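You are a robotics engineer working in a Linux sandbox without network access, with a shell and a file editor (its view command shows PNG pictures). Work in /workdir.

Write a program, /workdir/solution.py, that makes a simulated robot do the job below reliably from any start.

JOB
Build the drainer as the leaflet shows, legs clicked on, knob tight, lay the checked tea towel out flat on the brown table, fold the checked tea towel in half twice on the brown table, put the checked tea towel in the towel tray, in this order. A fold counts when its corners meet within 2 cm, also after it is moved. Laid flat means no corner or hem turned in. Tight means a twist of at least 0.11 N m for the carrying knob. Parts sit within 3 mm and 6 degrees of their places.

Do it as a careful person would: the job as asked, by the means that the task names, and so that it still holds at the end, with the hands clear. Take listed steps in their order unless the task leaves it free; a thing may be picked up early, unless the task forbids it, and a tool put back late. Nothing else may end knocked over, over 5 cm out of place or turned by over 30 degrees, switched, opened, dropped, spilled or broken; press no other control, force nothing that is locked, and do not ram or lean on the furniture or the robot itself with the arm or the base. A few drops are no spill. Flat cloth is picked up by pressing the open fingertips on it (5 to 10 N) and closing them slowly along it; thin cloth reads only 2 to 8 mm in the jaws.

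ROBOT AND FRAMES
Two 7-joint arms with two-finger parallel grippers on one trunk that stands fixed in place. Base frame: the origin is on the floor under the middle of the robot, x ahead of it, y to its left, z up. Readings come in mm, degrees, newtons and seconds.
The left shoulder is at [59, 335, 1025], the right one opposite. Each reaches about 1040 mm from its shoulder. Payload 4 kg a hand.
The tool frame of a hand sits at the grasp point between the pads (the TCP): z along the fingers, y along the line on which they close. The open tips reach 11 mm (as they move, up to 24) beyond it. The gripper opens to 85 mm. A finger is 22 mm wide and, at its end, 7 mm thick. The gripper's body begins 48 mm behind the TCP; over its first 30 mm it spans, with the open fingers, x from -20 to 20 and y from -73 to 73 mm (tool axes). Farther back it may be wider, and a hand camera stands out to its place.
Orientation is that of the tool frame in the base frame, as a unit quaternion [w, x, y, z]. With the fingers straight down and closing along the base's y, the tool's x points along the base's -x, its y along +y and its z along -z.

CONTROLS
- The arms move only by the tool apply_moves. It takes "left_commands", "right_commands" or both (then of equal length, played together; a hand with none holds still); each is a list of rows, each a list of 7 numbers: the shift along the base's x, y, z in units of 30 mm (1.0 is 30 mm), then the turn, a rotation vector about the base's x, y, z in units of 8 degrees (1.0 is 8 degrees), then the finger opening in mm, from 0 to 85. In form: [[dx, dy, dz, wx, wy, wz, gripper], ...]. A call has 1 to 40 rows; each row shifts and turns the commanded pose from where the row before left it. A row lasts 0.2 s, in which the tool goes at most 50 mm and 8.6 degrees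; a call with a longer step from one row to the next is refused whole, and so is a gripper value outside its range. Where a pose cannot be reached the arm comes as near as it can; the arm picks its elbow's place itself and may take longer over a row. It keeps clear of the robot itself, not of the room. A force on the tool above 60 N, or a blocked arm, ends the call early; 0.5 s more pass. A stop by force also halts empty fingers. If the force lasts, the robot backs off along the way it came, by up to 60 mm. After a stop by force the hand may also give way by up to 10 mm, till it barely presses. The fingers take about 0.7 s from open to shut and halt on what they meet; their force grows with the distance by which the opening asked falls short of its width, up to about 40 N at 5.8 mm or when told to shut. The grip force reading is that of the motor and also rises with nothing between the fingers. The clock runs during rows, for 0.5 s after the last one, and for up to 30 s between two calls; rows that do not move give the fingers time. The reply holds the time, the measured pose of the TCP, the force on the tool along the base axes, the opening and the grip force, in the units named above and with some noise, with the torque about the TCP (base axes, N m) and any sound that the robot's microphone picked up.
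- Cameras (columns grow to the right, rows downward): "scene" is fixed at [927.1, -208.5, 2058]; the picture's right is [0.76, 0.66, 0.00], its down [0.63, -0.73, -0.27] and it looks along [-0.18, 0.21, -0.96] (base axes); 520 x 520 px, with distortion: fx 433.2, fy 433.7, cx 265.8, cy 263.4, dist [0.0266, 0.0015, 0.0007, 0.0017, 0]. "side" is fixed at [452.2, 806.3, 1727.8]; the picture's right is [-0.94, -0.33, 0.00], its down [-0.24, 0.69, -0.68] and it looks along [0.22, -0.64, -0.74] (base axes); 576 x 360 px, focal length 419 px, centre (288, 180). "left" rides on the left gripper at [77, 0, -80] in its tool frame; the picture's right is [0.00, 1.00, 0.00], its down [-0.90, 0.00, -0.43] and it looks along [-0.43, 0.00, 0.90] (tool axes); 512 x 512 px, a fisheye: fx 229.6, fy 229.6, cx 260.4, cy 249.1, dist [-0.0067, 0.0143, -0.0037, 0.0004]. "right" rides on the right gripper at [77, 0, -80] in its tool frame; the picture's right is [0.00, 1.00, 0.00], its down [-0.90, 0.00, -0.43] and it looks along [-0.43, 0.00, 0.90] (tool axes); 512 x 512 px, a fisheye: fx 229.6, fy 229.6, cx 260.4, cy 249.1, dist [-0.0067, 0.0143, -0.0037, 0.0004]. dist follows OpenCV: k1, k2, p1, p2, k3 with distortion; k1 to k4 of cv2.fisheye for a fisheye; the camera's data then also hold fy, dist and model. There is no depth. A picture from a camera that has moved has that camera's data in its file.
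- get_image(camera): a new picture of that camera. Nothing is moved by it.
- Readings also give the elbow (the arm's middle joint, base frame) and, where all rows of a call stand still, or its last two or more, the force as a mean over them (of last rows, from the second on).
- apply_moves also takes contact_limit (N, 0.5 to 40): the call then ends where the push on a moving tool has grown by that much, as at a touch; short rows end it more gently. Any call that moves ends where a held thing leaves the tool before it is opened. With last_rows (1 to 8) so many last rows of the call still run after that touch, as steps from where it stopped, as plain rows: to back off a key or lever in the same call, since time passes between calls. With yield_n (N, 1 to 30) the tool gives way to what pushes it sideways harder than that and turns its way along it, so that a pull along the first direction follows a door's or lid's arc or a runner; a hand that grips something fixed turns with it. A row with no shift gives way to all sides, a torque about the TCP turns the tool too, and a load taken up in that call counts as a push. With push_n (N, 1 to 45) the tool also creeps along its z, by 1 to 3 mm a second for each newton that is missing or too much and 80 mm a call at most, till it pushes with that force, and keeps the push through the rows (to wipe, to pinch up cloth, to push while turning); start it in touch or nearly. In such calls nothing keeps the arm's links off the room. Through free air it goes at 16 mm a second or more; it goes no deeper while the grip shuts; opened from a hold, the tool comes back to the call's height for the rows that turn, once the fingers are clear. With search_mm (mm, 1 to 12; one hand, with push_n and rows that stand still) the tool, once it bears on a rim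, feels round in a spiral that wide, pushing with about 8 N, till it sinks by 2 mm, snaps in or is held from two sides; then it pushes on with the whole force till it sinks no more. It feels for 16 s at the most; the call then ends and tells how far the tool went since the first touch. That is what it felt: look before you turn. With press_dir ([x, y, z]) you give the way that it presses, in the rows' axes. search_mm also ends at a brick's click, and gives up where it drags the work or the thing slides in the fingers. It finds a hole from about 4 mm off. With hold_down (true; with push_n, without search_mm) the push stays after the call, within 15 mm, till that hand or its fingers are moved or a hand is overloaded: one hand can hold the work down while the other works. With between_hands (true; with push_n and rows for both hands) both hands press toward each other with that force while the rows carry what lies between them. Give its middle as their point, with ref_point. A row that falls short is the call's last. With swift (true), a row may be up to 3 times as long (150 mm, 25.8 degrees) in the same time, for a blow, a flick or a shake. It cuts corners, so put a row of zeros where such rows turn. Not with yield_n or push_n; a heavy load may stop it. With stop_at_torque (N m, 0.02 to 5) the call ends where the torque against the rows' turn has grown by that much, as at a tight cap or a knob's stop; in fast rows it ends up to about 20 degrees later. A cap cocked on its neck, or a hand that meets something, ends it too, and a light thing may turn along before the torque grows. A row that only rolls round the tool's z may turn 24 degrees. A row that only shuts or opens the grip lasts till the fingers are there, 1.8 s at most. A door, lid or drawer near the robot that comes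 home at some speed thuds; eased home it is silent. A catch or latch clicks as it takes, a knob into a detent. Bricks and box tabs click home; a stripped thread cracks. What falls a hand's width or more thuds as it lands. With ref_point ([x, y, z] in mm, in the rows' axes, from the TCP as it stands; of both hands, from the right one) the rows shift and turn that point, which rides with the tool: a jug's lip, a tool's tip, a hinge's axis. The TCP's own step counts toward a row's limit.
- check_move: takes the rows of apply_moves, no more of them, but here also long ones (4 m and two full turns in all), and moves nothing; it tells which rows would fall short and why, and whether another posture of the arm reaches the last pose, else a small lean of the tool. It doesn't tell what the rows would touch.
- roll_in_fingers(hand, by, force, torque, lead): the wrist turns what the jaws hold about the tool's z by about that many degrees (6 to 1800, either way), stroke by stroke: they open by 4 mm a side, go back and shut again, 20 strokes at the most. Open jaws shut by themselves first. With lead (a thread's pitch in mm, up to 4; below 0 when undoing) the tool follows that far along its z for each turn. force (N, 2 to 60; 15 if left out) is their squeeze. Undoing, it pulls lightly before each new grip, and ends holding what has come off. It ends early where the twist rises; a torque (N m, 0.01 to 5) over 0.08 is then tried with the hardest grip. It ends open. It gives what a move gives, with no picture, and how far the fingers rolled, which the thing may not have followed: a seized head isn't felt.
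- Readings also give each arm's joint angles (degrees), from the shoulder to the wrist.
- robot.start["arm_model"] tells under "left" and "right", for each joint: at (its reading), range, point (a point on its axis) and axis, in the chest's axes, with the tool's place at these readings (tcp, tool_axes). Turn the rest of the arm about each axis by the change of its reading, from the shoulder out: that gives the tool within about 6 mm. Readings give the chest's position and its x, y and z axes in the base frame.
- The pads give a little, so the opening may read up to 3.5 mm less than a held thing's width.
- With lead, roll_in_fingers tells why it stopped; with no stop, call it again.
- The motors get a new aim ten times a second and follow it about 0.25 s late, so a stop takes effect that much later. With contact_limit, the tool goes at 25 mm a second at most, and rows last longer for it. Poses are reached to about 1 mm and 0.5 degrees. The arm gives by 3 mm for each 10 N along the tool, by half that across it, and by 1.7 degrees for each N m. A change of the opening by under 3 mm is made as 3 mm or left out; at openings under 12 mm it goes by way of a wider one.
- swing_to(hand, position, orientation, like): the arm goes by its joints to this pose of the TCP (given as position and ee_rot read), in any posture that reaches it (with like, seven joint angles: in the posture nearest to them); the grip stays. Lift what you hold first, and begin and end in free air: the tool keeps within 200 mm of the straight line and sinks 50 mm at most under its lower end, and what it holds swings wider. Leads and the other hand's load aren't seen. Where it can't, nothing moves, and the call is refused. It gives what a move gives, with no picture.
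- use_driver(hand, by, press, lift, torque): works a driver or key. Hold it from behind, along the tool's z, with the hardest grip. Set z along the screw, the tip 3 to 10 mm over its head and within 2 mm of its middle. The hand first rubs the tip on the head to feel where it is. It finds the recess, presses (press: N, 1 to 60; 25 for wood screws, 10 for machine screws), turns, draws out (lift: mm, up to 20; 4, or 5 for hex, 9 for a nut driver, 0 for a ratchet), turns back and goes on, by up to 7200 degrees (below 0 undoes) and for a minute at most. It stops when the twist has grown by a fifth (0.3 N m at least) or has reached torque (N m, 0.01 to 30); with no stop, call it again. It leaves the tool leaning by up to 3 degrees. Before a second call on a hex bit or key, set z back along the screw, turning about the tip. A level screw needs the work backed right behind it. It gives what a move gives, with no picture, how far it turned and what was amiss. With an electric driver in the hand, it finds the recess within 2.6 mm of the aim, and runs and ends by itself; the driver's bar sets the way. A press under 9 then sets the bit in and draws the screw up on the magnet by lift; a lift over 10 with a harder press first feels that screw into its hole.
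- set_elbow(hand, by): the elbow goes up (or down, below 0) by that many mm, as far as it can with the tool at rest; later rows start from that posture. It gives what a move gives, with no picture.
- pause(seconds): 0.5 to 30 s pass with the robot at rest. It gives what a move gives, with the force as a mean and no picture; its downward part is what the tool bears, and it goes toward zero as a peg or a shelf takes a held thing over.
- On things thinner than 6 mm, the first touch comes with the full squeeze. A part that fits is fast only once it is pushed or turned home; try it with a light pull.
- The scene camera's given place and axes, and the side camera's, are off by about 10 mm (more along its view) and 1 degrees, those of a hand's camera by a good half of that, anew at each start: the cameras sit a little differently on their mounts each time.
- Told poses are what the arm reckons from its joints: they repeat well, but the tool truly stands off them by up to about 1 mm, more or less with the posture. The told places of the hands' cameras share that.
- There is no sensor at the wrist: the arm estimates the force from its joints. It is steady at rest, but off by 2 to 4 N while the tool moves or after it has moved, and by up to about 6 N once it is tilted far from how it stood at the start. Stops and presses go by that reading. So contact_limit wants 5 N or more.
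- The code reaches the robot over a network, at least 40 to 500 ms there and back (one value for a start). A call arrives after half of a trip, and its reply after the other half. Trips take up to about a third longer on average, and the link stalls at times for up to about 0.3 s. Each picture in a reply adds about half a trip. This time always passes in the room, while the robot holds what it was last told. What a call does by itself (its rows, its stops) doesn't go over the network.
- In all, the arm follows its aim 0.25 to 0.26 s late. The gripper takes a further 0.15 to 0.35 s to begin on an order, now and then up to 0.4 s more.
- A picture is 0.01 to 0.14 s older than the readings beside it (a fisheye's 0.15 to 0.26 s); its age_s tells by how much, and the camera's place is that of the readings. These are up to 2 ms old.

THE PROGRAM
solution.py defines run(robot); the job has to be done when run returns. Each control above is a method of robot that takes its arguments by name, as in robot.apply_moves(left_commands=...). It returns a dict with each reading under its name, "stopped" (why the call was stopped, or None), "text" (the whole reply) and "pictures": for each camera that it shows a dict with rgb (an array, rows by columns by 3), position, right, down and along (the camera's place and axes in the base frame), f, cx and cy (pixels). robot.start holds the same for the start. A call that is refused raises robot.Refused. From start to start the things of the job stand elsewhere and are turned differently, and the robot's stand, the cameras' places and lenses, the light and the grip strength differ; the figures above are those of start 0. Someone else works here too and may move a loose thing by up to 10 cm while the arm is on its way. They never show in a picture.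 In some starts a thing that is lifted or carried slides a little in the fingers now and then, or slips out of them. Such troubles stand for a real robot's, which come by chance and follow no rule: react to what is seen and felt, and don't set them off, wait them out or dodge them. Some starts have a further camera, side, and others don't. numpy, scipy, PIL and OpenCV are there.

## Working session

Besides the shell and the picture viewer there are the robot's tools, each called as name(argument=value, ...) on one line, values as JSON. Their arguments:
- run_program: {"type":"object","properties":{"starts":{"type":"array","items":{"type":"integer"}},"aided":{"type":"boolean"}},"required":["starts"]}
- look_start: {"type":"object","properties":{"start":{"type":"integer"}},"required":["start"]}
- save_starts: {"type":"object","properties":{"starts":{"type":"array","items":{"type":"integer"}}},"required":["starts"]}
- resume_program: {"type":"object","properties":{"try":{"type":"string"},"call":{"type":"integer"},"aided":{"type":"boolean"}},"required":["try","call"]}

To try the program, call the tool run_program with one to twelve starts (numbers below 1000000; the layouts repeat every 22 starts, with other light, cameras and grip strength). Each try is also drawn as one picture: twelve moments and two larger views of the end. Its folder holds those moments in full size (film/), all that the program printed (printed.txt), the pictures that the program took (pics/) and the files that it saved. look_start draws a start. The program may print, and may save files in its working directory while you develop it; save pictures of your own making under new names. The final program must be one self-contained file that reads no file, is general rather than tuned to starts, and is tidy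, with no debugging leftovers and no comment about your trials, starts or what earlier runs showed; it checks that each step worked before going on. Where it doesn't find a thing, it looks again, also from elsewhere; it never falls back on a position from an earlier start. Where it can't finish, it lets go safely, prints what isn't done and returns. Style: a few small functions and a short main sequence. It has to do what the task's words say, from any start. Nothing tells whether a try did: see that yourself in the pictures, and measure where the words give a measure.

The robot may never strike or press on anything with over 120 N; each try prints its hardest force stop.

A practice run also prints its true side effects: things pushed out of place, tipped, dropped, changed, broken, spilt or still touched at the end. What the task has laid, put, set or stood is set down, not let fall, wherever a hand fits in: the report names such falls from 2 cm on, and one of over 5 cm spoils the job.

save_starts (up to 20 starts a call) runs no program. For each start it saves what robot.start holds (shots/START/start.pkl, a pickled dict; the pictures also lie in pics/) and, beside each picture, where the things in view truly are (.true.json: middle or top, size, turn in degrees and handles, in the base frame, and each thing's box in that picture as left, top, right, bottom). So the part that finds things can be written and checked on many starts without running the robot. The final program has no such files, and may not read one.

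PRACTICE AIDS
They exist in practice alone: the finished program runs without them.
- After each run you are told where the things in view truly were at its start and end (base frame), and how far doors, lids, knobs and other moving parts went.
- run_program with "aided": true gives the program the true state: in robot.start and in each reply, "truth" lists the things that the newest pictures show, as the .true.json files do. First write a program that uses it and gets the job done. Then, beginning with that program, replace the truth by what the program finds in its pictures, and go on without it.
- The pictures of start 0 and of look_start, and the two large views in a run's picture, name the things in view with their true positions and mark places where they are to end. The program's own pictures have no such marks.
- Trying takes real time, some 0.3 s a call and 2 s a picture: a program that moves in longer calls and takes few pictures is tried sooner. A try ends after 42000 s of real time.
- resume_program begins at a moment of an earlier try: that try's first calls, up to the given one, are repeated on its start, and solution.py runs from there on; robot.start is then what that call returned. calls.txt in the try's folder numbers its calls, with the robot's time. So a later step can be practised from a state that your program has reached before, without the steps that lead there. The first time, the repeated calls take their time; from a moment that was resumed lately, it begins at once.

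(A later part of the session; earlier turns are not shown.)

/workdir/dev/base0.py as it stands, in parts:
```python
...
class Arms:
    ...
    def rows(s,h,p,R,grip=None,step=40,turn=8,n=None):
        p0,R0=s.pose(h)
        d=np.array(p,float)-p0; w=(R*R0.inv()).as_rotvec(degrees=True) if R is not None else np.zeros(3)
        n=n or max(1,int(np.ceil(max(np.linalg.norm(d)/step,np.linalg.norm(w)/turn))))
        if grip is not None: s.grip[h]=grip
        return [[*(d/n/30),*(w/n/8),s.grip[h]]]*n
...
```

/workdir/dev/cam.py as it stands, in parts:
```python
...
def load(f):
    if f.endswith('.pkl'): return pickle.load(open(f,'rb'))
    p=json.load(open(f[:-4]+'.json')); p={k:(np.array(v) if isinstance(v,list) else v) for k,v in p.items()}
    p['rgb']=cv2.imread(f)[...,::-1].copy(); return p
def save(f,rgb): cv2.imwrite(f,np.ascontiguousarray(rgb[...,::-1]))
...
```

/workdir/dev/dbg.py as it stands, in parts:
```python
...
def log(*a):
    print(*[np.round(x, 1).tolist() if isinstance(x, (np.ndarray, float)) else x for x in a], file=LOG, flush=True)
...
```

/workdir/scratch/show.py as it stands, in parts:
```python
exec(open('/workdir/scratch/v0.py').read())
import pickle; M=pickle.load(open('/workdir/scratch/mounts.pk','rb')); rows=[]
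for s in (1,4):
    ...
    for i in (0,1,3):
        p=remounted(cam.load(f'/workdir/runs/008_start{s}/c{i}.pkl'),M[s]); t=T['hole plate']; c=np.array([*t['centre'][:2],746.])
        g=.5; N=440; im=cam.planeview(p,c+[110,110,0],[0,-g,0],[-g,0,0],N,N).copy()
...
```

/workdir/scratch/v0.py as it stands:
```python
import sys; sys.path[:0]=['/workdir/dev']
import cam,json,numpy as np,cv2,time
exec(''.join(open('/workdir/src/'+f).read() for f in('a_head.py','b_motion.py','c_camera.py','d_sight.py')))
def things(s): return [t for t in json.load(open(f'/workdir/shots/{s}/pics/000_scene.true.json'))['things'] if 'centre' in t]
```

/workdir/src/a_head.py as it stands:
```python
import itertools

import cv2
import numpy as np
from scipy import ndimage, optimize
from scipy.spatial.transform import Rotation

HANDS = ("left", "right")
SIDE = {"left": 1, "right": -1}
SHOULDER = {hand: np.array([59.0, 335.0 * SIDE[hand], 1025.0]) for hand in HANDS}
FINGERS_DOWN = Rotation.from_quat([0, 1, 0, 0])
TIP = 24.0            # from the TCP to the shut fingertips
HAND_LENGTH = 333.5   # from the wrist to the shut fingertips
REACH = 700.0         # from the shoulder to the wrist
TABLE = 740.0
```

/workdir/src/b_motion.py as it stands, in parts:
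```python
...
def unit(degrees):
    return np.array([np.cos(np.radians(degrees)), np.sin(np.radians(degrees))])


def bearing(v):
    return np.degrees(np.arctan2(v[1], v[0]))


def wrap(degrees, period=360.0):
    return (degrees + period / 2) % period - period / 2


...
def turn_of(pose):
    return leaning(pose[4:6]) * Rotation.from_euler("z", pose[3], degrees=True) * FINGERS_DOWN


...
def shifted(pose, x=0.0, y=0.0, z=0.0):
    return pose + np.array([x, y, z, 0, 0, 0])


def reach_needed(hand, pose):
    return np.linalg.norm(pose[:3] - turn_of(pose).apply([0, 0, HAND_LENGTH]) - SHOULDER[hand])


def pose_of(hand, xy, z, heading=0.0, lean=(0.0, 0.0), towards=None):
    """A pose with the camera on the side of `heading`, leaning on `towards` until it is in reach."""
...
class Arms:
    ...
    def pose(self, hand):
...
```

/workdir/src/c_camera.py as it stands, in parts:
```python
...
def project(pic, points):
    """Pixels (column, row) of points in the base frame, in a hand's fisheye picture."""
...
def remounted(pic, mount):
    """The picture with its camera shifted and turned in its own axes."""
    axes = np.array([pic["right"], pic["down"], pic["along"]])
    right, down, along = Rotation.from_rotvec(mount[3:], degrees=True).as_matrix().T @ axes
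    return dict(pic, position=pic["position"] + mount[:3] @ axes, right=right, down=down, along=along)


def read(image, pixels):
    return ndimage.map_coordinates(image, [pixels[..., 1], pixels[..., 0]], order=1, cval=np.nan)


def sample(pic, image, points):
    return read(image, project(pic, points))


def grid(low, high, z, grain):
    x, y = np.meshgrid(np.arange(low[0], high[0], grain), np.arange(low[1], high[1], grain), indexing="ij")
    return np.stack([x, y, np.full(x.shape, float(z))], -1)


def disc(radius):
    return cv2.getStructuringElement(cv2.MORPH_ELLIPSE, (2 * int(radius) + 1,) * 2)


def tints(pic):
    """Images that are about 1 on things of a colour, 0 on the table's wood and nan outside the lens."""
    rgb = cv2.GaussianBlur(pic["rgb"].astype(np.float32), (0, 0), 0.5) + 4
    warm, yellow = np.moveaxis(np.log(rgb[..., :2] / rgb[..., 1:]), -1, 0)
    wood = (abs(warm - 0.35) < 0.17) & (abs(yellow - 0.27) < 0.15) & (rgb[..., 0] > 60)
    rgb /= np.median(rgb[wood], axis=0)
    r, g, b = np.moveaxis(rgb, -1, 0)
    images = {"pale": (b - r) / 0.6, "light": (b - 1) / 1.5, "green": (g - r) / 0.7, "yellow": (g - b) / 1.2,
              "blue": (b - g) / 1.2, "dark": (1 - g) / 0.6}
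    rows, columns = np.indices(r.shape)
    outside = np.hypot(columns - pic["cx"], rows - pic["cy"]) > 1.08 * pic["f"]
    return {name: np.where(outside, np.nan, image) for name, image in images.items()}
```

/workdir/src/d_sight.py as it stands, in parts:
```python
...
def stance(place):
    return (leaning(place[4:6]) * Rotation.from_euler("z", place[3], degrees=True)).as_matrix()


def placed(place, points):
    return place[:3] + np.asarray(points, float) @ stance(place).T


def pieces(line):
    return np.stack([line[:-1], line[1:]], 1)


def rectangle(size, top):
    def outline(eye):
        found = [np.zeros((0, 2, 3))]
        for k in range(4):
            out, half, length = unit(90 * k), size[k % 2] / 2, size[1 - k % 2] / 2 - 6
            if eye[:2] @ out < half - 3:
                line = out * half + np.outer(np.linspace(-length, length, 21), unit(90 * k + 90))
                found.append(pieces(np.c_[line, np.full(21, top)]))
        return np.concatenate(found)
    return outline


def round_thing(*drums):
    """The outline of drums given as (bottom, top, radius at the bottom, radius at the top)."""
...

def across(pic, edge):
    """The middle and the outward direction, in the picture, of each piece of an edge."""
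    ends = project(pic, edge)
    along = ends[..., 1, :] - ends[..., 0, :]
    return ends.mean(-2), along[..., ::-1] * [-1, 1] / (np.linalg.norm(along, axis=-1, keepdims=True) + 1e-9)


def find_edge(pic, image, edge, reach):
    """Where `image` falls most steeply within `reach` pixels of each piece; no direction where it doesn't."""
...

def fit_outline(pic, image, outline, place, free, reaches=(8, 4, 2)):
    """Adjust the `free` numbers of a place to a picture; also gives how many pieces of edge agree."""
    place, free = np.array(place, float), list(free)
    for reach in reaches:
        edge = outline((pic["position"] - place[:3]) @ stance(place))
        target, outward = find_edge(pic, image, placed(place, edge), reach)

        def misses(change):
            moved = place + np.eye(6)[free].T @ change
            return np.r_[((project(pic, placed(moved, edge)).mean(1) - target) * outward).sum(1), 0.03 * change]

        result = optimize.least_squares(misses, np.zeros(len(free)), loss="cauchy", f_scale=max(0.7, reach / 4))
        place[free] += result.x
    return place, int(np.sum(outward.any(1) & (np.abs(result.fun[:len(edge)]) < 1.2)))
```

View /workdir/v/m.png

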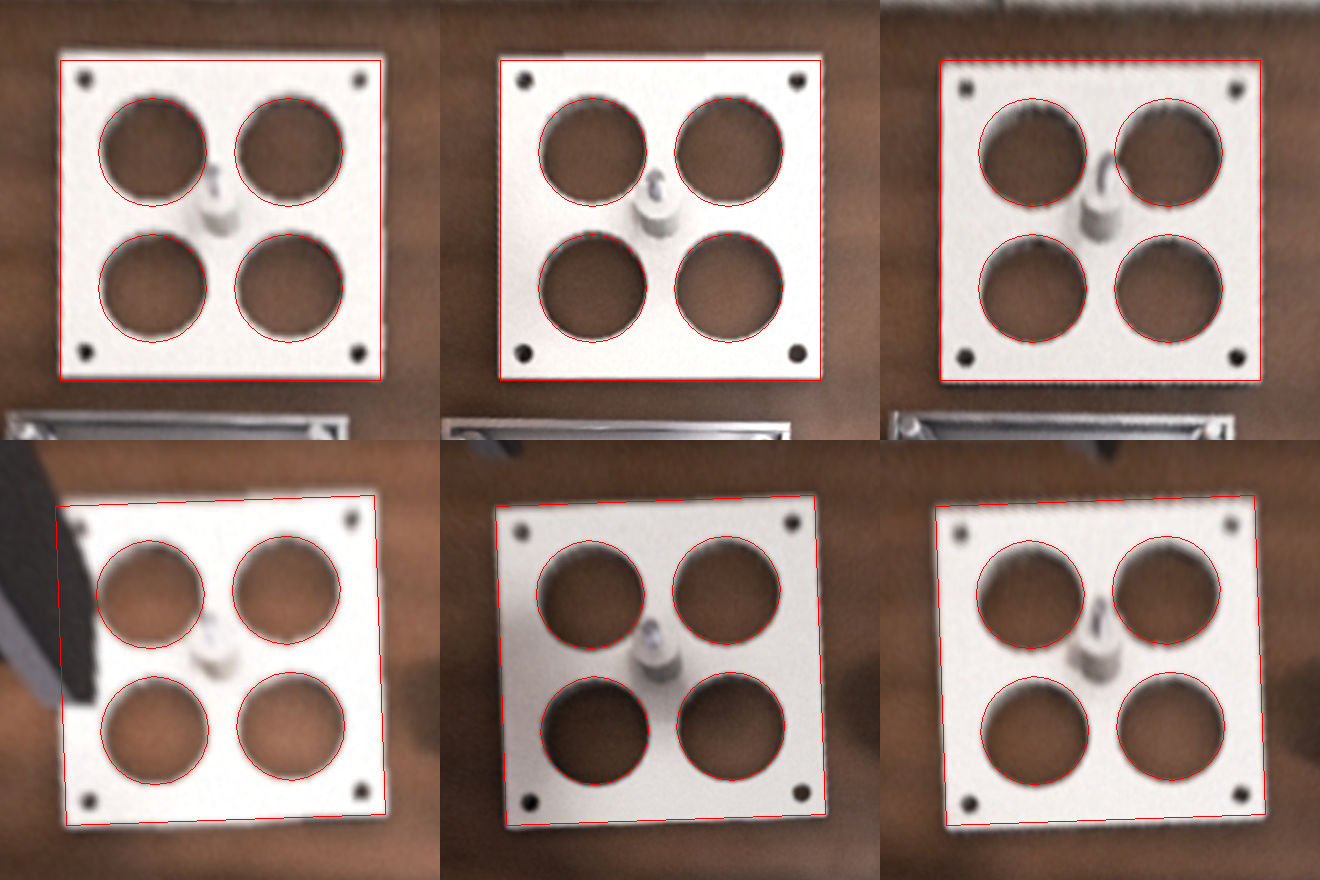

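```bash
cd /workdir; cat > scratch/feat.py <<'E'
exec(open('/workdir/scratch/v0.py').read())
import pickle; M=pickle.load(open('/workdir/scratch/mounts.pk','rb')); rows=[]
for s,i in ((1,4),(3,4),(4,4),(6,0)):
    p=remounted(cam.load(f'/workdir/runs/008_start{s}/c{i}.pkl'),M[s])
    rgb = cv2.GaussianBlur(p["rgb"].astype(np.float32), (0, 0), 0.5) + 4
    warm, yellow = np.moveaxis(np.log(rgb[..., :2] / rgb[..., 1:]), -1, 0)
    wood = (abs(warm - 0.35) < 0.17) & (abs(yellow - 0.27) < 0.15) & (rgb[..., 0] > 60)
    r,g,b=np.moveaxis(rgb/np.median(rgb[wood],axis=0),-1,0)
    F=[1-(r-.35*b)/.65, np.log(b/r)/.45, (1-(r-.35*b)/.65+np.log(b/r)/.45)/2]
    o=[p['rgb']]+[np.repeat(np.uint8(np.clip(f,0,1)*255)[...,None],3,2) for f in F]
    rows.append(np.hstack([x[100:330,60:440] for x in o]))
cam.save('/workdir/v/m.png',np.vstack(rows))
E
python3 scratch/feat.py
```

```text
(no output)
```

View /workdir/v/m.png

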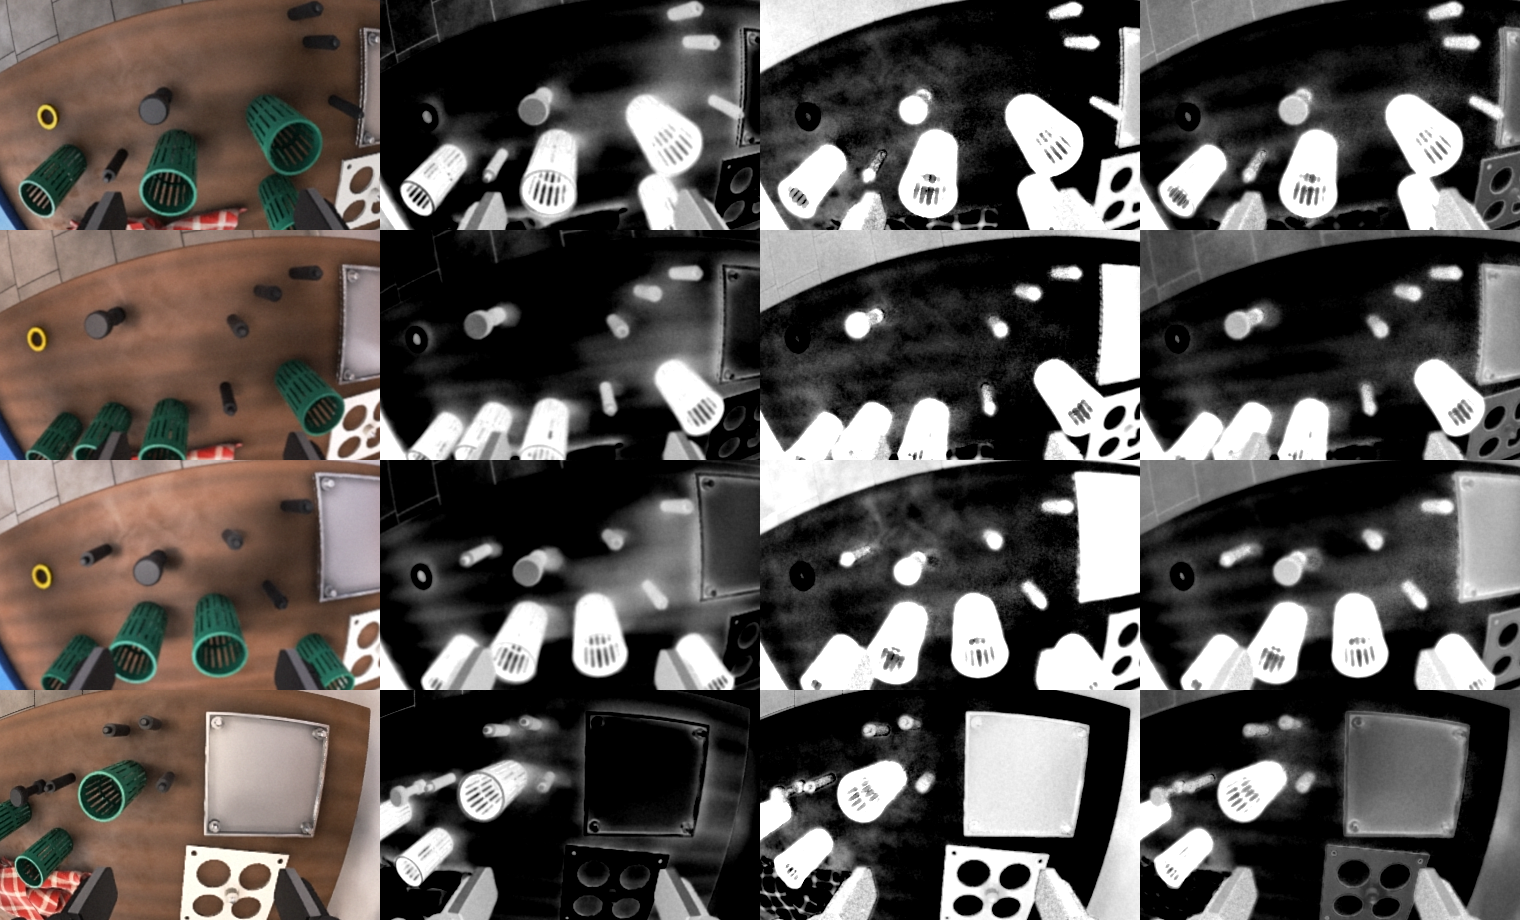

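```bash
cd /workdir; python3 - <<'E'
s=open('src/c_camera.py').read()
i=s.index('def tints')
s=s[:i]+'''def tints(pic):
    """Images that are about 1 on things of a colour and 0 on the table's wood; nan where the gripper may be."""
    rgb = cv2.GaussianBlur(pic["rgb"].astype(np.float32), (0, 0), 0.5) + 4
    warm, yellow = np.moveaxis(np.log(rgb[..., :2] / rgb[..., 1:]), -1, 0)
    wood = (abs(warm - 0.35) < 0.17) & (abs(yellow - 0.27) < 0.15) & (rgb[..., 0] > 60)
    r, g, b = np.moveaxis(rgb / np.median(rgb[wood], axis=0), -1, 0)
    green = np.clip(np.log(g / r) * 2 - 0.9, 0, 1) * (b < 1.35 * g)
    images = {"green": green, "light": (b - 1) / 1.5, "yellow": (g - b) / 0.9, "blue": np.log(b / g) / 0.6,
              "pale": np.clip(np.log(b / r) / 0.35, 0, 1) * np.clip(2 * b - 2, 0, 1) * (1 - green),
              "dark": np.clip(0.6 - 0.92 * r + 0.32 * b + 0.9 * np.log(b / r), 0, 1) * (1 - green)}
    rows, columns = np.indices(r.shape) - np.reshape([pic["cy"], pic["cx"]], (2, 1, 1))
    hidden = (np.hypot(rows, columns) > 1.08 * pic["f"]) | (rows > 0.16 * pic["f"])
    return {name: np.where(hidden, np.nan, image) for name, image in images.items()}
'''
open('src/c_camera.py','w').write(s)
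E
cat > scratch/scan.py <<'E'
exec(open('/workdir/scratch/v0.py').read())
import pickle,collections; M=pickle.load(open('/workdir/scratch/mounts.pk','rb'))
K={'drainer leg':('dark',round_thing((0,56,8,8)),8,56),'carrying knob':('dark',round_thing((50,66,14,14),(0,48,7,7)),14,66),'cutlery cup':('green',round_thing((0,98,float(sys.argv[1]),26)),26,98),'marker ring':('yellow',round_thing((0,9,17,17)),17,9)}
E=collections.defaultdict(list)
for s in range(1,7):
    for i in range(5):
        p=remounted(cam.load(f'/workdir/runs/008_start{s}/c{i}.pkl'),M[s]); I=tints(p)
        for t in things(s):
            if t['name'] not in K: continue
            tint,o,r,h=K[t['name']]; P=np.array([*t['centre'][:2],740,0,0,0.]); d=P[:2]-p['position'][:2]
            if np.linalg.norm(d)>170 or not np.isfinite(sample(p,I[tint],placed(P,[[r,0,h],[0,r,h],[0,-r,h]]))).all(): continue
            Q,n=fit_outline(p,I[tint],o,P+[2,-2,0,0,0,0],[0,1],(5,3,2)); u=d/np.linalg.norm(d); e=(Q-P)[:2]
            E[t['name']].append((s,i,np.linalg.norm(d),e@u,np.cross(u,e),n/len(o(-np.r_[d,-300])),*e))
for k,v in E.items():
    v=np.array(v); print(k,len(v),'radial',v[:,3].mean().round(2),v[:,3].std().round(2),'tang',v[:,4].mean().round(2),v[:,4].std().round(2),'share',np.percentile(v[:,5],[0,10,50]).round(2)); print(v[np.hypot(v[:,3],v[:,4])>3].round(1).tolist())
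E
python3 scratch/scan.py 26 2>&1 | grep -v Deprec; python3 scratch/scan.py 23 2>&1| grep -A1 cup
```

```text
  E[t['name']].append((s,i,np.linalg.norm(d),e@u,np.cross(u,e),n/len(o(-np.r_[d,-300])),*e))
cutlery cup 13 radial 2.48 1.74 tang 0.21 1.0 share [0.37 0.41 0.6 ]
[[1.0, 0.0, 165.9, 4.2, 0.4, 0.5, 2.1, -3.7], [2.0, 0.0, 144.2, 3.9, 1.4, 0.7, 3.4, -2.4], [2.0, 4.0, 138.4, 3.4, -0.9, 0.6, 3.1, 1.7], [5.0, 0.0, 164.2, 4.1, 1.2, 0.4, 2.6, -3.4], [5.0, 4.0, 108.0, 5.5, -0.2, 0.5, 3.5, -4.2], [6.0, 0.0, 112.1, 3.2, 2.0, 0.5, 3.2, -1.9]]
drainer leg 45 radial 0.94 1.69 tang 0.19 1.22 share [0.46 0.53 0.77]
[[1.0, 4.0, 163.8, 5.5, 1.1, 0.5, 4.4, -3.4], [2.0, 3.0, 162.0, 4.1, 2.2, 0.5, 1.2, -4.5], [2.0, 4.0, 157.7, 2.4, 2.5, 0.5, 3.3, -1.2], [3.0, 4.0, 137.8, 6.5, -0.6, 0.5, 6.5, -0.0], [5.0, 0.0, 122.8, 3.7, 0.8, 0.8, 0.3, -3.8], [6.0, 3.0, 131.4, 3.1, 2.1, 0.6, 1.4, -3.4]]
carrying knob 6 radial 0.02 0.64 tang 0.5 0.64 share [0.44 0.44 0.47]
[]
marker ring 1 radial -0.75 0.0 tang 3.29 0.0 share [0.57 0.57 0.57]
[[2.0, 4.0, 64.3, -0.7, 3.3, 0.6, 3.4, 0.1]]
cutlery cup 13 radial -0.55 1.15 tang 0.03 1.17 share [0.6  0.66 0.8 ]
[[6.0, 0.0, 112.1, -1.7, 2.5, 0.6, 1.5, 2.7]]
```

```bash
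cd /workdir; cat > scratch/clr.py <<'E'
exec(open('/workdir/scratch/v0.py').read())
G={'drainer leg':(776,34,8,806),'carrying knob':(787,46,14,806),'cutlery cup':(818,70,26,838),'marker ring':(741,52,17,749)}
def hand_points(w):
    back=np.array([0,20,38,50,62,75,100]); half=np.minimum(73,w/2+np.array([8,11,14,30,46,60,60])); th=np.array([11,11,12,18,18,20,20])
    P=[(sx*t,f*h,-b) for b,h,t in zip(back,half,th) for sx in(-1,1) for f in(-1,-.7,.7,1)]
    P+=[(x,y,-b) for x,b in((45,102),(70,92),(97,100)) for y in(-20,0,20)]+[(-42,0,-104)]
    return np.array(P,float)
def clear(pose,w,obs):
    P=pose[:3]+turn_of(pose).apply(hand_points(w))
    d=np.linalg.norm(P[:,None,:2]-obs[:,:2],axis=2)-obs[:,2]
    return np.maximum(d,P[:,None,2]-obs[:,3]).min()
for s in range(22):
    T=[t for t in things(s) if t['name'] in G]
    for h in('left','right','side'):
        try: T+=[t for t in json.load(open(f'/workdir/shots/{s}/pics/000_{h}.true.json'))['things'] if t['name'] in G and all(np.linalg.norm(np.subtract(t['centre'],u['centre']))>5 for u in T)]
        except FileNotFoundError: pass
    out=[]
    for kind in ('drainer leg','marker ring','carrying knob','cutlery cup'):
        while any(t['name']==kind for t in T):
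            t=max((t for t in T if t['name']==kind),key=lambda t:t['centre'][1]); T.remove(t)
            obs=np.array([(*u['centre'][:2],*G[u['name']][2:]) for u in T]+[(0,0,0,0)]); z,w=G[kind][:2]; best=(-99,)
            for hd in range(-150,151,10):
                for ln in (0,6,-6,12,-12,20,-20,30,-30,40,-40):
                    p=np.array([*t['centre'][:2],z,hd+180,*(unit(hd)*ln)])
                    if max(reach_needed('left',p),reach_needed('left',shifted(p,z=880-z)))>715: continue
                    c=clear(p,w,obs); sc=min(c,10)-(ln!=0)*3-.1*abs(ln)-.005*abs(hd)
                    if sc>best[0]: best=(sc,c,hd,ln)
            out.append('%s%d%s'%(kind.split()[1][0],min(best[1],99),'/%d'%best[3] if best[3] else ''))
    print(s,' '.join(out))
# calibration conditioning
p0=cam.load('/workdir/runs/008_start1/c0.pkl')
def fakepic(pose):
    R=turn_of(pose); return dict(p0,position=pose[:3]+R.apply([77,0,-104]),right=R.apply([0,1,0]),down=R.apply([-.904,0,-.428]),along=R.apply([-.428,0,.904]))
for V in ([(-120,-60,955),(-40,-60,1080),(40,55,1080),(120,0,955)],[(-135,55,1060),(-45,-60,955),(45,55,1060),(135,-60,955)],[(-135,-60,955),(-45,60,1080),(45,-60,955),(135,-60,1080)],[(-135,-60,955),(-75,-60,1080),(0,60,1080),(75,10,955),(135,-60,955)]):
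    c=np.array([610,360.]); pics=[fakepic(pose_of('left',c+unit(h)*(o-77),z-104,h)) for h,o,z in V]; P=np.array([*c,756,0,0,0])
    E=[rectangle((164,164),0)(p['position']-P[:3]) for p in pics]; A=[across(p,placed(P,e)) for p,e in zip(pics,E)]
    def res(x): return np.concatenate([(((project(remounted(p,x[:6]),placed(P+[x[6],x[7],0,x[8],0,0],e)).mean(1)-m)*n).sum(1)+x[9])*(m[:,1]<285) for p,e,(m,n) in zip(pics,E,A)])
    J=np.array([res(np.eye(10)[i]*1e-3)/1e-3 for i in range(10)]).T
    print(V,np.sqrt(np.diag(np.linalg.inv(J.T@J))).round(2))
E
python3 scratch/clr.py
```

```text
0 l12 l8 l20 l19 r18 k12 c29 c49 c73/6 c99/12
1 l12 l14 l30 l10/6 r16 k24 c52/6 c30 c58 c99/12
2 l30 l16 l30 l20 r11 k16 c30 c34/6 c99 c99/20
3 l10 l11 l30 l13 r25 k49 c74 c12/6 c19/12 c99/20
4 l21 l12 l25 l20 r16/6 k33 c61/6 c16 c30 c99/20
5 l13 l16 l24 l15 r10 k35 c47 c45/6 c71 c99/20
6 l11 l11 l30 l11 r10/20 k11 c74 c26/6 c14 c99/6
7 l4 l13 l23 l27 r13 k11 c15 c28 c26/6 c99/6
8 l11 l10 l29 l12 r11 k11 c30 c19/6 c39/6 c99/12
9 l29 l11 l12 l37 r18 k11 c19 c63 c54/6 c99/6
10 l17 l30 l6 l30 r19/6 k34 c42 c23 c10/6 c99/12
11 l12 l23 l15 l30 r10 k30 c13 c55 c86/6 c99/12
12 l31 l13 l6 l14/6 r20/12 k29 c36 c44/6 c57 c99/20
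13 l14 l28 l19 l14/6 r12/20 k40 c13 c30 c48/6 c99/6
14 l17 l29 l32 l15 r11 k29 c15 c30 c39/6 c99/20
15 l33 l30 l24 l13 r27 k19/6 c39/6 c13 c75 c99/30
16 l10 l20 l13 l16 r12 k24 c46 c58 c49 c99/12
17 l6 l9 l28 l10 r18 k29 c30 c31 c31/6 c99/20
18 l11 l30 l11 l5 r12/6 k15 c45 c10 c50 c99/20
19 l18 l15 l25 l14/6 r15 k21 c30 c36 c99/6 c99/12
20 l20 l20 l16 l16 r11/12 k20 c30 c10 c14 c99/12
21 l24 l30 l29 l13/-12 r27 k44/6 c42 c19 c46 c99/6
[(-120, -60, 955), (-40, -60, 1080), (40, 55, 1080), (120, 0, 955)] [0.66 0.54 0.52 0.12 0.12 0.25 0.2  0.13 0.26 0.14]
[(-135, 55, 1060), (-45, -60, 955), (45, 55, 1060), (135, -60, 955)] [1.16 0.42 0.37 0.09 0.14 0.3  0.09 0.09 0.23 0.12]
[(-135, -60, 955), (-45, 60, 1080), (45, -60, 955), (135, -60, 1080)] [0.64 0.42 0.41 0.08 0.09 0.19 0.1  0.1  0.19 0.13]
[(-135, -60, 955), (-75, -60, 1080), (0, 60, 1080), (75, 10, 955), (135, -60, 955)] [0.55 0.42 0.42 0.09 0.1  0.16 0.12 0.12 0.17 0.13]
```

```bash
cd /workdir; sed -n '/^def run/,$p' runs/005_start0/solution.py | cut -c1-240; grep -i "search\|push\|touch" runs/005_start0/printed.txt | cut -c1-330 | head -8; sed -n '/^def run/,$p' runs/007_start0/solution.py | cut -c1-240; grep "^roll" runs/00[67]_start0/printed.txt | cut -c1-260
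```

```text
def run(robot):
    A=Arms(robot); h='left'
    print(robot.start['truth'])
    b=np.array([610,358.]); a=np.radians(-9); M=np.array([[np.cos(a),-np.sin(a)],[np.sin(a),np.cos(a)]])
    pegs=[b+M@np.array(v) for v in[(68,68),(68,-68),(-68,68),(-68,-68)]]
    # finger length
    for w in (0,16,34,52,85):
        A.go(h,[540,150,900] if w==0 else [540,150,775],tool(0,0),grip=w) 
        if w==0: A.go(h,[540,150,775],tool(0,0))
        A.go(h,[540,150,740],tool(0,0),step=1.0,contact_limit=6); A.show(h,'touch %d'%w)
        A.still(h,4); A.show(h,'   still')
        A.go(h,[540,150,775],tool(0,0))
    A.go(h,[540,150,900],tool(0,0),grip=36)
    legs=[((572,240),45),((673,219),20),((605,56),0),((644,44),-20)]
    for (xy,yaw),peg in zip(legs,pegs):
        R=tool(yaw,0)
        A.go(h,[*xy,900],R,grip=32); A.show(h,'hover')
        A.go(h,[*xy,815],R); A.show(h,'near')
        A.go(h,[*xy,800],R); A.show(h,'at')
        A.still(h,1,grip=0); A.show(h,'grip')
        A.go(h,[*xy,915],R); A.show(h,'lift')
        A.snap(h,'held%d'%xy[0])
        A.go(h,[*peg,915],R)
        A.go(h,[*peg,834],R); A.show(h,'over')
        A.go(h,[*peg,832],R); A.show(h,'over')
        A.snap(h,'over%d'%xy[0])
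        A.go(h,[*peg,812],R,step=1,contact_limit=8); A.show(h,'touch')
        A.still(h,10,push_n=40,search_mm=4); A.show(h,'search')
        A.still(h,3); A.show(h,'rest')
        A.still(h,1,grip=32); A.show(h,'open')
        A.go(h,[*peg,900],R)
        A.snap(h,'done%d'%xy[0])
touch 0 t 6.7 [540.4, 151.0, 763.5] [-0.2 -0.1 -0.3] F [0.3, 0.0, 1.0] T [-0.07, 0.08, 0.05] w 0.0 32.2 | stopped in row 16 (left hand): the force on the tool changed by as much as was asked; the commanded pose now lies on the row's line, as far along as the tool got ["stopped in row 16 (left hand): the force on the tool changed
touch 16 t 13.8 [539.9, 150.7, 764.0] [-0.2 -0.1  0.2] F [0.7, -0.2, 0.9] T [0.06, 0.3, -0.13] w 16.0 0.0 | stopped in row 16 (left hand): the force on the tool changed by as much as was asked; the commanded pose now lies on the row's line, as far along as the tool got ["stopped in row 16 (left hand): the force on the tool chang
touch 34 t 21.0 [539.9, 150.3, 762.8] [0.  0.1 0. ] F [0.6, -0.2, 0.5] T [0.05, 0.18, 0.02] w 34.0 0.2 | stopped in row 16 (left hand): the force on the tool changed by as much as was asked; the commanded pose now lies on the row's line, as far along as the tool got ["stopped in row 16 (left hand): the force on the tool changed 
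touch 52 t 28.7 [539.5, 149.7, 760.2] [0.  0.1 0. ] F [0.0, -0.8, 0.3] T [0.3, 0.24, 0.21] w 52.0 0.3 | stopped in row 19 (left hand): the force on the tool changed by as much as was asked; the commanded pose now lies on the row's line, as far along as the tool got ["stopped in row 19 (left hand): the force on the tool changed b
touch 85 t 38.3 [540.5, 149.6, 750.7] [0.  0.1 0.3] F [0.3, 0.7, 1.8] T [0.1, 0.23, 0.09] w 85.2 1.3 | stopped in row 29 (left hand): the force on the tool changed by as much as was asked; the commanded pose now lies on the row's line, as far along as the tool got ["stopped in row 29 (left hand): the force on the tool changed by
touch t 57.4 [688.0, 414.7, 825.9] [ 0.   0.1 44.9] F [-0.4, 1.5, 1.0] T [-0.07, -0.07, -0.02] w 16.0 39.6 | stopped in row 13 (left hand): the force on the tool changed by as much as was asked; the commanded pose now lies on the row's line, as far along as the tool got ["stopped in row 13 (left hand): the force on the tool chan
search t 61.2 [688.0, 414.9, 814.9] [ 0.5  0.4 44.9] F [-2.2, 0.1, 1.8] T [0.03, 0.02, 0.14] w 16.0 39.9 | stopped in row 10 (left hand): it sank and bears again, or is held from two sides; the commanded pose is now the measured one ['the left tool went since the first touch: [0.0, 0.5, -11.1]', 'heard: snap', 'stopped in row 10
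touch t 77.3 [666.0, 280.6, 824.7] [-0.1  0.  19.7] F [0.6, 0.2, -0.7] T [0.0, -0.06, 0.06] w 15.6 39.9 | stopped in row 15 (left hand): the force on the tool changed by as much as was asked; the commanded pose now lies on the row's line, as far along as the tool got ["stopped in row 15 (left hand): the force on the tool changed
def run(robot):
    A=Arms(robot); h='left'; A.grip[h]=0
    def tr():
        for t in A.last.get('truth',[]):
            if t['name'] in('carrying knob','drainer base','hole plate'): print('    ',t)
    A.still(h,3,push_n=5); A.show(h,'push')
    for i in range(4):
        A.last=robot.roll_in_fingers(hand=h,by=720,force=20,torque=0.2,lead=1.25); A.show(h,'roll'); print([l for l in A.last['text'].split('\n') if not l.startswith(('left_','right_','chest'))]); 
        print({k:v for k,v in A.last.items() if not k.startswith(('left_','right_','chest','text','truth'))})
        A.last['truth']=robot.get_image(camera='left')['truth']; tr()
runs/007_start0/printed.txt:roll t 266.2 [607.2, 358.9, 909.1] [ 0.6 -0.6 -0.3] F [1.0, 0.3, -0.6] T [-0.13, 0.41, 0.08] w 41.2 0.0 |  ['fingers rolled: 720.0', 'strokes: 5']
runs/007_start0/printed.txt:roll t 327.8 [605.8, 358.5, 909.6] [ 0.5 -0.5 -1. ] F [0.1, -0.2, -0.6] T [0.15, 0.06, 0.09] w 41.2 0.1 |  ['fingers rolled: 720.0', 'strokes: 5']
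runs/007_start0/printed.txt:roll t 396.7 [606.2, 358.1, 909.9] [-0.5 -0.6 59.7] F [0.1, 0.7, -0.3] T [-0.13, 0.04, 0.03] w 41.6 0.1 | the twist at the wrist rose to the torque asked for ['fingers rolled: 683.0', 'strokes: 6']
runs/007_start0/printed.txt:roll t 409.0 [606.4, 357.9, 910.4] [-0.5 -0.8 53.9] F [1.2, 1.2, -0.8] T [-0.16, 0.2, 0.23] w 41.2 0.1 | the twist at the wrist rose to the torque asked for ['fingers rolled: 2.0', 'strokes: 2']
```

```bash
cd /workdir; python3 - <<'E'
s=open('src/d_sight.py').read()
i=s.index('def fit_outline')
s=s[:i]+'''def sighting(pic, thing, place, reach):
    """The pieces of a thing's outline, where the picture has them and which way they face."""
    edge = thing.outline((pic["position"] - place[:3]) @ stance(place))
    return edge, *find_edge(pic, pic[thing.tint], placed(place, edge), reach)


def misses(pic, place, edge, target, outward, bloom):
    return ((project(pic, placed(place, edge)).mean(1) - target) * outward).sum(1) + bloom * outward.any(1)


def fit(pic, thing, place, free, reaches):
    """Adjust the `free` numbers of a place to a picture; also gives the share of the outline that agrees."""
    place, change = np.array(place, float), np.eye(6)[free]
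    for reach in reaches:
        seen = sighting(pic, thing, place, reach)
        result = optimize.least_squares(
            lambda x: np.r_[misses(pic, place + x[1:] @ change, *seen, x[0]), 1.5 * x[0], 0.03 * x[1:]],
            np.zeros(len(free) + 1), loss="cauchy", f_scale=max(0.7, reach / 4))
        place += result.x[1:] @ change
    agreed = seen[2].any(1) & (np.abs(result.fun[:len(seen[0])]) < 1.2)
    return place, agreed.sum() / max(1, len(agreed))


def fit_mount(pics, thing, place):
    """How a camera sits on its hand, from several pictures of one thing; also gives the share that agrees."""
    x, change = np.zeros(10), np.eye(6)[[0, 1, 3]]
    for reach in (14, 9, 5, 3, 2):
        seen = [sighting(remounted(pic, x[:6]), thing, place + x[6:9] @ change, reach) for pic in pics]

        def all_misses(x):
            found = [misses(remounted(p, x[:6]), place + x[6:9] @ change, *s, x[9]) for p, s in zip(pics, seen)]
            return np.concatenate([*found, x[:6] * [0.04, 0.04, 0.04, 0.4, 0.4, 0.4], x[9:]])

        result = optimize.least_squares(all_misses, x, loss="soft_l1", f_scale=reach / 6)
        x = result.x
    return x[:6], np.mean(np.concatenate([s[2].any(1) for s in seen]) & (np.abs(result.fun[:-7]) < 1.2))


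# ---------------------------------------------------------------- things

Part = namedtuple("Part", "name tint outline radius height grip")
Slab = namedtuple("Slab", "name tint outline size top mask solid")
LEG = Part("leg", "dark", round_thing(0, 56, 8, 8), 8, 66, 36)
KNOB = Part("knob", "dark", round_thing(50, 66, 14, 14), 14, 66, 47)
RING = Part("ring", "yellow", round_thing(0, 9, 17, 17), 17, 9, 1)
CUP = Part("cup", "green", round_thing(0, 98, 23.3, 26), 26, 98, 78)
BASE = Slab("base", "light", rectangle((164, 164)), (164, 164), TABLE + 16, "pale", (0.8, 1.1))
PLATE = Slab("plate", "light", rectangle((160, 160)), (160, 160), TABLE + 6, "pale", (0.45, 0.8))
SEATED_PLATE = PLATE._replace(top=TABLE + 78, solid=(0.4, 1.1))
TRAY = Slab("tray", "blue", rectangle((310, 240)), (310, 240), TABLE + 30, "blue", (0.0, 1.1))


def contrast(pic, part, spot):
    middle, outward = across(pic, spot + part.outline(pic["position"] - spot))
    gap = 1.6 + part.radius / 16
    steps = np.clip(read(pic[part.tint], middle + np.array([-gap, gap])[:, None, None] * outward), 0, 1)
    return np.nansum(steps[0] - steps[1]) / max(np.isfinite(steps).all(0).sum(), 0.8 * len(middle))


def standing(pic, part):
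    """The places at which a picture shows parts of this kind standing on the table."""
    spots = grid((505, -300), (885, 575), TABLE, 2 + part.radius / 7).reshape(-1, 3)
    spots = spots[np.linalg.norm(spots[:, :2] - pic["position"][:2], axis=1) < 270]
    rim = np.c_[0.8 * part.radius * unit(np.arange(0, 360, 60)).T, np.full(6, 0.9 * part.height)]
    near = ndimage.maximum_filter(np.nan_to_num(pic[part.tint], nan=0.0), 4)
    spots = spots[np.sum(sample(pic, near, spots[:, None] + rim) > 0.5, axis=1) > 4]
    found = []
    for score, *spot in sorted(((contrast(pic, part, spot), *spot) for spot in spots), reverse=True):
        if score > 0.2 and all(np.linalg.norm(place[:3] - spot) > 2 * part.radius + 8 for place in found):
            found.append(fit(pic, part, [*spot, 0, 0, 0], [0, 1], (4, 2))[0])
    return found


def lying(pic, slab):
    """The rough place of a rectangular thing in a picture, or None."""
    points = grid((490, -600), (925, 580), slab.top, 2)
    labels, count = ndimage.label(cv2.morphologyEx(np.uint8(sample(pic, pic[slab.mask], points) > 0.5),
                                                   cv2.MORPH_OPEN, disc(1)))
    for label in 1 + np.flatnonzero(np.bincount(labels.ravel())[1:] > 1500):
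        patch = points[labels == label, :2]
        middle, sides, yaw = cv2.minAreaRect(patch.astype(np.float32))
        if sides[0] < sides[1]:
            sides, yaw = sides[::-1], yaw + 90
        if np.allclose(sides, slab.size, rtol=0.11) and slab.solid[0] < 4 * len(patch) / np.prod(sides) < slab.solid[1]:
            return np.array([*middle, slab.top, wrap(yaw, 90 if slab.size[0] == slab.size[1] else 180), 0, 0])
    return None
'''
a=s.index('def rectangle'); b=s.index('def across')
s=s[:a]+'''def rectangle(size):
    """The top edges of a slab, but for those whose side face is in view."""
    def outline(eye):
        found = []
        for k in range(4):
            out, half, length = unit(90 * k), size[k % 2] / 2, size[1 - k % 2] / 2 - 6
            if eye[:2] @ out < half - 3:
                line = out * half + np.outer(np.linspace(-length, length, 21), unit(90 * k + 90))
                found.append(pieces(np.c_[line, np.zeros(21)]))
        return np.concatenate(found)
    return outline


def round_thing(bottom, top, bottom_radius, top_radius):
    def outline(eye):
        away = bearing(-eye)
        overhang = (top_radius - bottom_radius) * (eye[2] - top) / (top - bottom)
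        graze = np.degrees(np.arccos(-min(1, (top_radius + overhang) / (np.linalg.norm(eye[:2]) + 1e-9))))
        far = np.c_[top_radius * unit(away + np.linspace(-graze, graze, 15)).T, np.full(15, top)]
        near = np.c_[bottom_radius * unit(away + np.linspace(graze, 360 - graze, 6)).T, np.full(6, bottom)]
        sides = [np.linspace(far[-1], near[0], 7), near, np.linspace(near[-1], far[0], 7)]
        return np.concatenate([pieces(line) for line in [far, *sides[:3 * int(graze < 140)]]])
    return outline


'''+s[b:]
open('src/d_sight.py','w').write(s)
s=open('src/a_head.py').read().replace('import itertools\n','from collections import namedtuple\n').replace('700.0 ','710.0 ')
open('src/a_head.py','w').write(s)
E
cat > scratch/scan.py <<'E'
exec(open('/workdir/scratch/v0.py').read())
import pickle,collections; M=pickle.load(open('/workdir/scratch/mounts.pk','rb'))
K={'drainer leg':LEG,'carrying knob':KNOB,'cutlery cup':CUP,'marker ring':RING}
E=collections.defaultdict(list); t0=time.time()
for s in range(1,7):
    for i in range(5):
        p=remounted(cam.load(f'/workdir/runs/008_start{s}/c{i}.pkl'),M[s]); p.update(tints(p)); T=things(s)
        for nm,part in K.items():
            F=standing(p,part); C=[np.array([*t['centre'][:2],740.]) for t in T if t['name']==nm]
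            for f in F:
                d=min(np.linalg.norm(c-f[:3]) for c in C); near=min(T,key=lambda t:np.linalg.norm(t['centre'][:2]-f[:2]))
                E[nm,'ok' if d<8 else 'false'].append((round(contrast(p,part,f[:3]),2),round(d,1),s,i,near['name'].split()[1],int(np.linalg.norm(near['centre'][:2]-f[:2]))))
            for c in C:
                if np.linalg.norm(c[:2]-p['position'][:2])<240 and np.isfinite(sample(p,p['dark'],c+[[part.radius,0,part.height]])).all() and all(np.linalg.norm(c-f[:3])>8 for f in F): E[nm,'miss'].append((round(contrast(p,part,c),2),s,i,int(np.linalg.norm(c[:2]-p['position'][:2]))))
        for nm,sl in(('drainer base',BASE),('hole plate',PLATE)):
            q=lying(p,sl); c=[t for t in T if t['name']==nm][0]['centre']; E[nm,'slab'].append(None if q is None else int(np.linalg.norm(q[:2]-c[:2])))
print((time.time()-t0)/30)
for k,v in sorted(E.items()):
    if k[1]=='ok': v=np.array([x[:2] for x in v]); print(k,len(v),np.percentile(v,[0,10,50,90,100],axis=0).T.round(2).tolist())
    else: print(k,len(v),str(v).replace('np.float64','').replace(' ','')[:900])
E
python3 scratch/scan.py
```

```text
0.26784205436706543
('carrying knob', 'false') 60 [((0.33),(112.4),1,0,'cup',30),((0.27),(55.0),1,0,'cup',18),((0.18),(49.1),1,0,'knob',49),((0.2),(387.1),1,0,'base',64),((0.21),(216.3),1,1,'cup',76),((0.2),(173.4),1,1,'cup',61),((0.26),(217.2),1,2,'cup',37),((0.19),(89.8),1,3,'cup',52),((0.41),(150.6),1,4,'cup',28),((0.28),(203.0),1,4,'leg',18),((0.22),(121.1),1,4,'cup',47),(np.float32(0.19),(82.6),1,4,'cup',16),((0.34),(171.3),2,0,'cup',27),((0.22),(419.8),2,0,'base',64),((0.3),(146.7),2,1,'cup',22),((0.3),(180.3),2,2,'cup',20),(np.float32(0.28),(134.6),2,3,'cup',60),(np.float32(0.46),(67.8),2,4,'cup',30),((0.36),(211.2),2,4,'cup',30),((0.27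),(234.5),3,0,'cup',26),((0.29),(163.5),3,0,'leg',11),(np.float32(0.37),(210.8),3,1,'cup',46),((0.24),(235.0),3,2,'cup',8),(np.float32(0.42),(256.3),3,3,'cup',15),((0.37),(229.7),3,3,'leg',12),(np.float32(0.31),(185.8),3,3,'leg',34),(np.float32(0.29),(273.6),3,4,'cup',33),((0.29),(57.8),4,0,'leg',3
('carrying knob', 'ok') 9 [[0.53, 0.55, 0.6, 0.65, 0.71], [0.3, 0.38, 1.1, 2.14, 2.7]]
('cutlery cup', 'false') 11 [((0.32),(41.7),1,0,'cup',41),(np.float32(0.24),(23.5),1,4,'cup',23),(np.float32(0.36),(18.7),2,0,'cup',18),(np.float32(0.33),(33.8),2,3,'cup',33),((0.26),(42.6),3,0,'cup',42),((0.31),(43.0),3,4,'cup',42),(np.float32(0.21),(59.2),4,3,'leg',20),(np.float32(0.24),(20.1),4,4,'cup',20),((0.38),(44.2),5,0,'cup',44),(np.float32(0.28),(41.1),5,0,'cup',41),((0.28),(51.8),6,0,'knob',20)]
('cutlery cup', 'ok') 28 [[0.54, 0.6, 0.79, 0.97, 0.99], [0.5, 0.8, 1.4, 2.67, 4.2]]
('drainer base', 'slab') 30 [1,None,0,4,3,1,None,1,1,2,2,None,1,2,0,7,None,1,5,1,2,None,0,3,2,1,None,8,1,1]
('drainer leg', 'false') 100 [((0.24),(130.6),1,0,'cup',42),((0.27),(128.3),1,0,'knob',38),((0.24),(100.5),1,0,'knob',5),((0.21),(103.4),1,0,'cup',25),((0.37),(78.9),1,0,'cup',6),((0.28),(207.1),1,1,'cup',74),((0.2),(151.8),1,1,'cup',81),((0.12),(218.4),1,2,'cup',77),((0.28),(115.1),1,3,'cup',65),((0.22),(20.4),1,3,'leg',20),((0.38),(88.3),1,4,'cup',41),((0.22),(122.9),1,4,'cup',49),((0.1),(90.2),1,4,'knob',6),((0.26),(92.9),1,4,'cup',18),((0.22),(126.2),1,4,'cup',43),((0.32),(14.7),1,4,'leg',14),((0.24),(88.3),1,4,'cup',9),((0.3),(97.0),2,0,'cup',42),((0.23),(59.7),2,0,'cup',51),((0.25),(20.7),2,0,'leg',20),(np.float32(0.28),(173.3),2,1,'cup',30),((0.4),(74.2),2,2,'cup',35),((0.28),(59.1),2,2,'cup',23),((0.3),(18.1),2,3,'leg',18),((0.18),(112.6),2,3,'cup',34),((0.24),(20.7),2,3,'leg',20),((0.29),(13.6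),2,3,'leg',13),((0.24),(66.1),2,4,'knob',10),((0.3),(126.0),2,4,'cup',47),((0.35),(128.1),2,4,'cup',38),((0.29),(11
('drainer leg', 'miss') 3 [(np.float32(0.25),1,1,94),((0.28),3,0,235),((0.13),6,4,189)]
('drainer leg', 'ok') 68 [[-0.02, 0.38, 0.48, 0.56, 0.67], [0.2, 0.7, 2.0, 4.43, 7.3]]
('hole plate', 'slab') 30 [None,1,1,1,None,None,2,2,4,None,None,3,None,0,None,None,0,None,1,None,None,1,None,1,None,None,1,0,0,None]
('marker ring', 'ok') 5 [[0.88, 0.9, 0.95, 0.98, 0.99], [0.8, 1.4, 2.3, 3.02, 3.5]]
```

```bash
cd /workdir; python3 - <<'E'
s=open('src/d_sight.py').read()
a=s.index('def standing'); b=s.index('def lying')
s=s[:a]+'''def standing(pic):
    """The parts that a picture shows standing on the table, each with its place."""
    found, claimed = [], np.zeros(pic["dark"].shape, np.uint8)
    for part in (CUP, KNOB, LEG, RING):
        spots = grid((505, -300), (885, 575), TABLE, 1.5 + part.radius / 8).reshape(-1, 3)
        spots = spots[np.linalg.norm(spots[:, :2] - pic["position"][:2], axis=1) < 270]
        rim = np.c_[0.8 * part.radius * unit(np.arange(0, 360, 60)).T, np.full(6, 0.9 * part.height)]
        near = ndimage.maximum_filter(np.nan_to_num(pic[part.tint]), 4)
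        spots = spots[np.sum(sample(pic, near, spots[:, None] + rim) > 0.45, axis=1) > 4]
        for score, *spot in sorted(((contrast(pic, part, spot), *spot) for spot in spots), reverse=True):
            if score > part.contrast and not sample(pic, claimed, spot + rim.mean(0)[None])[0]:
                found.append((part, fit(pic, part, [*spot, 0, 0, 0], [0, 1], (3, 2))[0]))
                hull = cv2.convexHull(np.int32(project(pic, spot + np.r_[rim * [1.5, 1.5, 1.1], rim * [1, 1, 0]])))
                cv2.fillConvexPoly(claimed, hull, 1)
    return found


'''+s[b:]
s=s.replace('radius height grip")','radius height grip contrast")').replace('8, 66, 36)','8, 66, 36, 0.3)').replace('14, 66, 47)','14, 66, 47, 0.42)').replace('17, 9, 1)','17, 9, 1, 0.45)').replace('26, 98, 78)','26, 98, 78, 0.45)')
open('src/d_sight.py','w').write(s)
s=open('src/c_camera.py').read()
s=s.replace('''    images = {"green"''','''    no_cup = 1 - cv2.dilate(cv2.morphologyEx(green, cv2.MORPH_CLOSE, disc(4)), disc(1))
    images = {"green"''').replace('0, 1) * (1 - green)}','0, 1) * no_cup}')
open('src/c_camera.py','w').write(s)
s=open('scratch/scan.py').read()
s=s.replace("        for nm,part in K.items():\n            F=standing(p,part)","        S=standing(p)\n        for nm,part in K.items():\n            F=[q for k,q in S if k is part]").replace('round(contrast(p,part,f[:3]),2),round(d,1)','round(float(contrast(p,part,f[:3])),2),round(float(d),1)').replace('round(contrast(p,part,c),2)','round(float(contrast(p,part,c)),2)')
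open('scratch/scan.py','w').write(s)
E
python3 scratch/scan.py
```

```text
0.34206337928771974
('carrying knob', 'ok') 8 [[0.53, 0.57, 0.62, 0.66, 0.71], [0.2, 0.34, 0.9, 2.28, 2.7]]
('cutlery cup', 'miss') 1 [(0.54,3,1,142)]
('cutlery cup', 'ok') 25 [[0.54, 0.62, 0.83, 0.98, 0.99], [0.4, 0.8, 1.4, 2.32, 3.7]]
('drainer base', 'slab') 30 [1,None,0,4,3,1,None,1,1,2,2,None,1,2,0,7,None,1,5,1,2,None,0,3,2,1,None,8,1,1]
('drainer leg', 'false') 3 [(0.47,8.0,3,0,'leg',8),(0.37,47.0,4,0,'knob',40),(0.39,12.3,4,3,'leg',12)]
('drainer leg', 'miss') 3 [(0.25,1,1,94),(0.33,3,0,235),(0.02,6,4,189)]
('drainer leg', 'ok') 65 [[0.37, 0.4, 0.49, 0.57, 0.67], [0.2, 0.7, 1.8, 3.9, 5.2]]
('hole plate', 'slab') 30 [None,1,1,1,None,None,2,2,4,None,None,3,None,0,None,None,0,None,1,None,None,1,None,1,None,None,1,0,0,None]
('marker ring', 'ok') 5 [[0.87, 0.9, 0.95, 0.98, 0.99], [0.8, 1.36, 2.3, 2.96, 3.4]]
```

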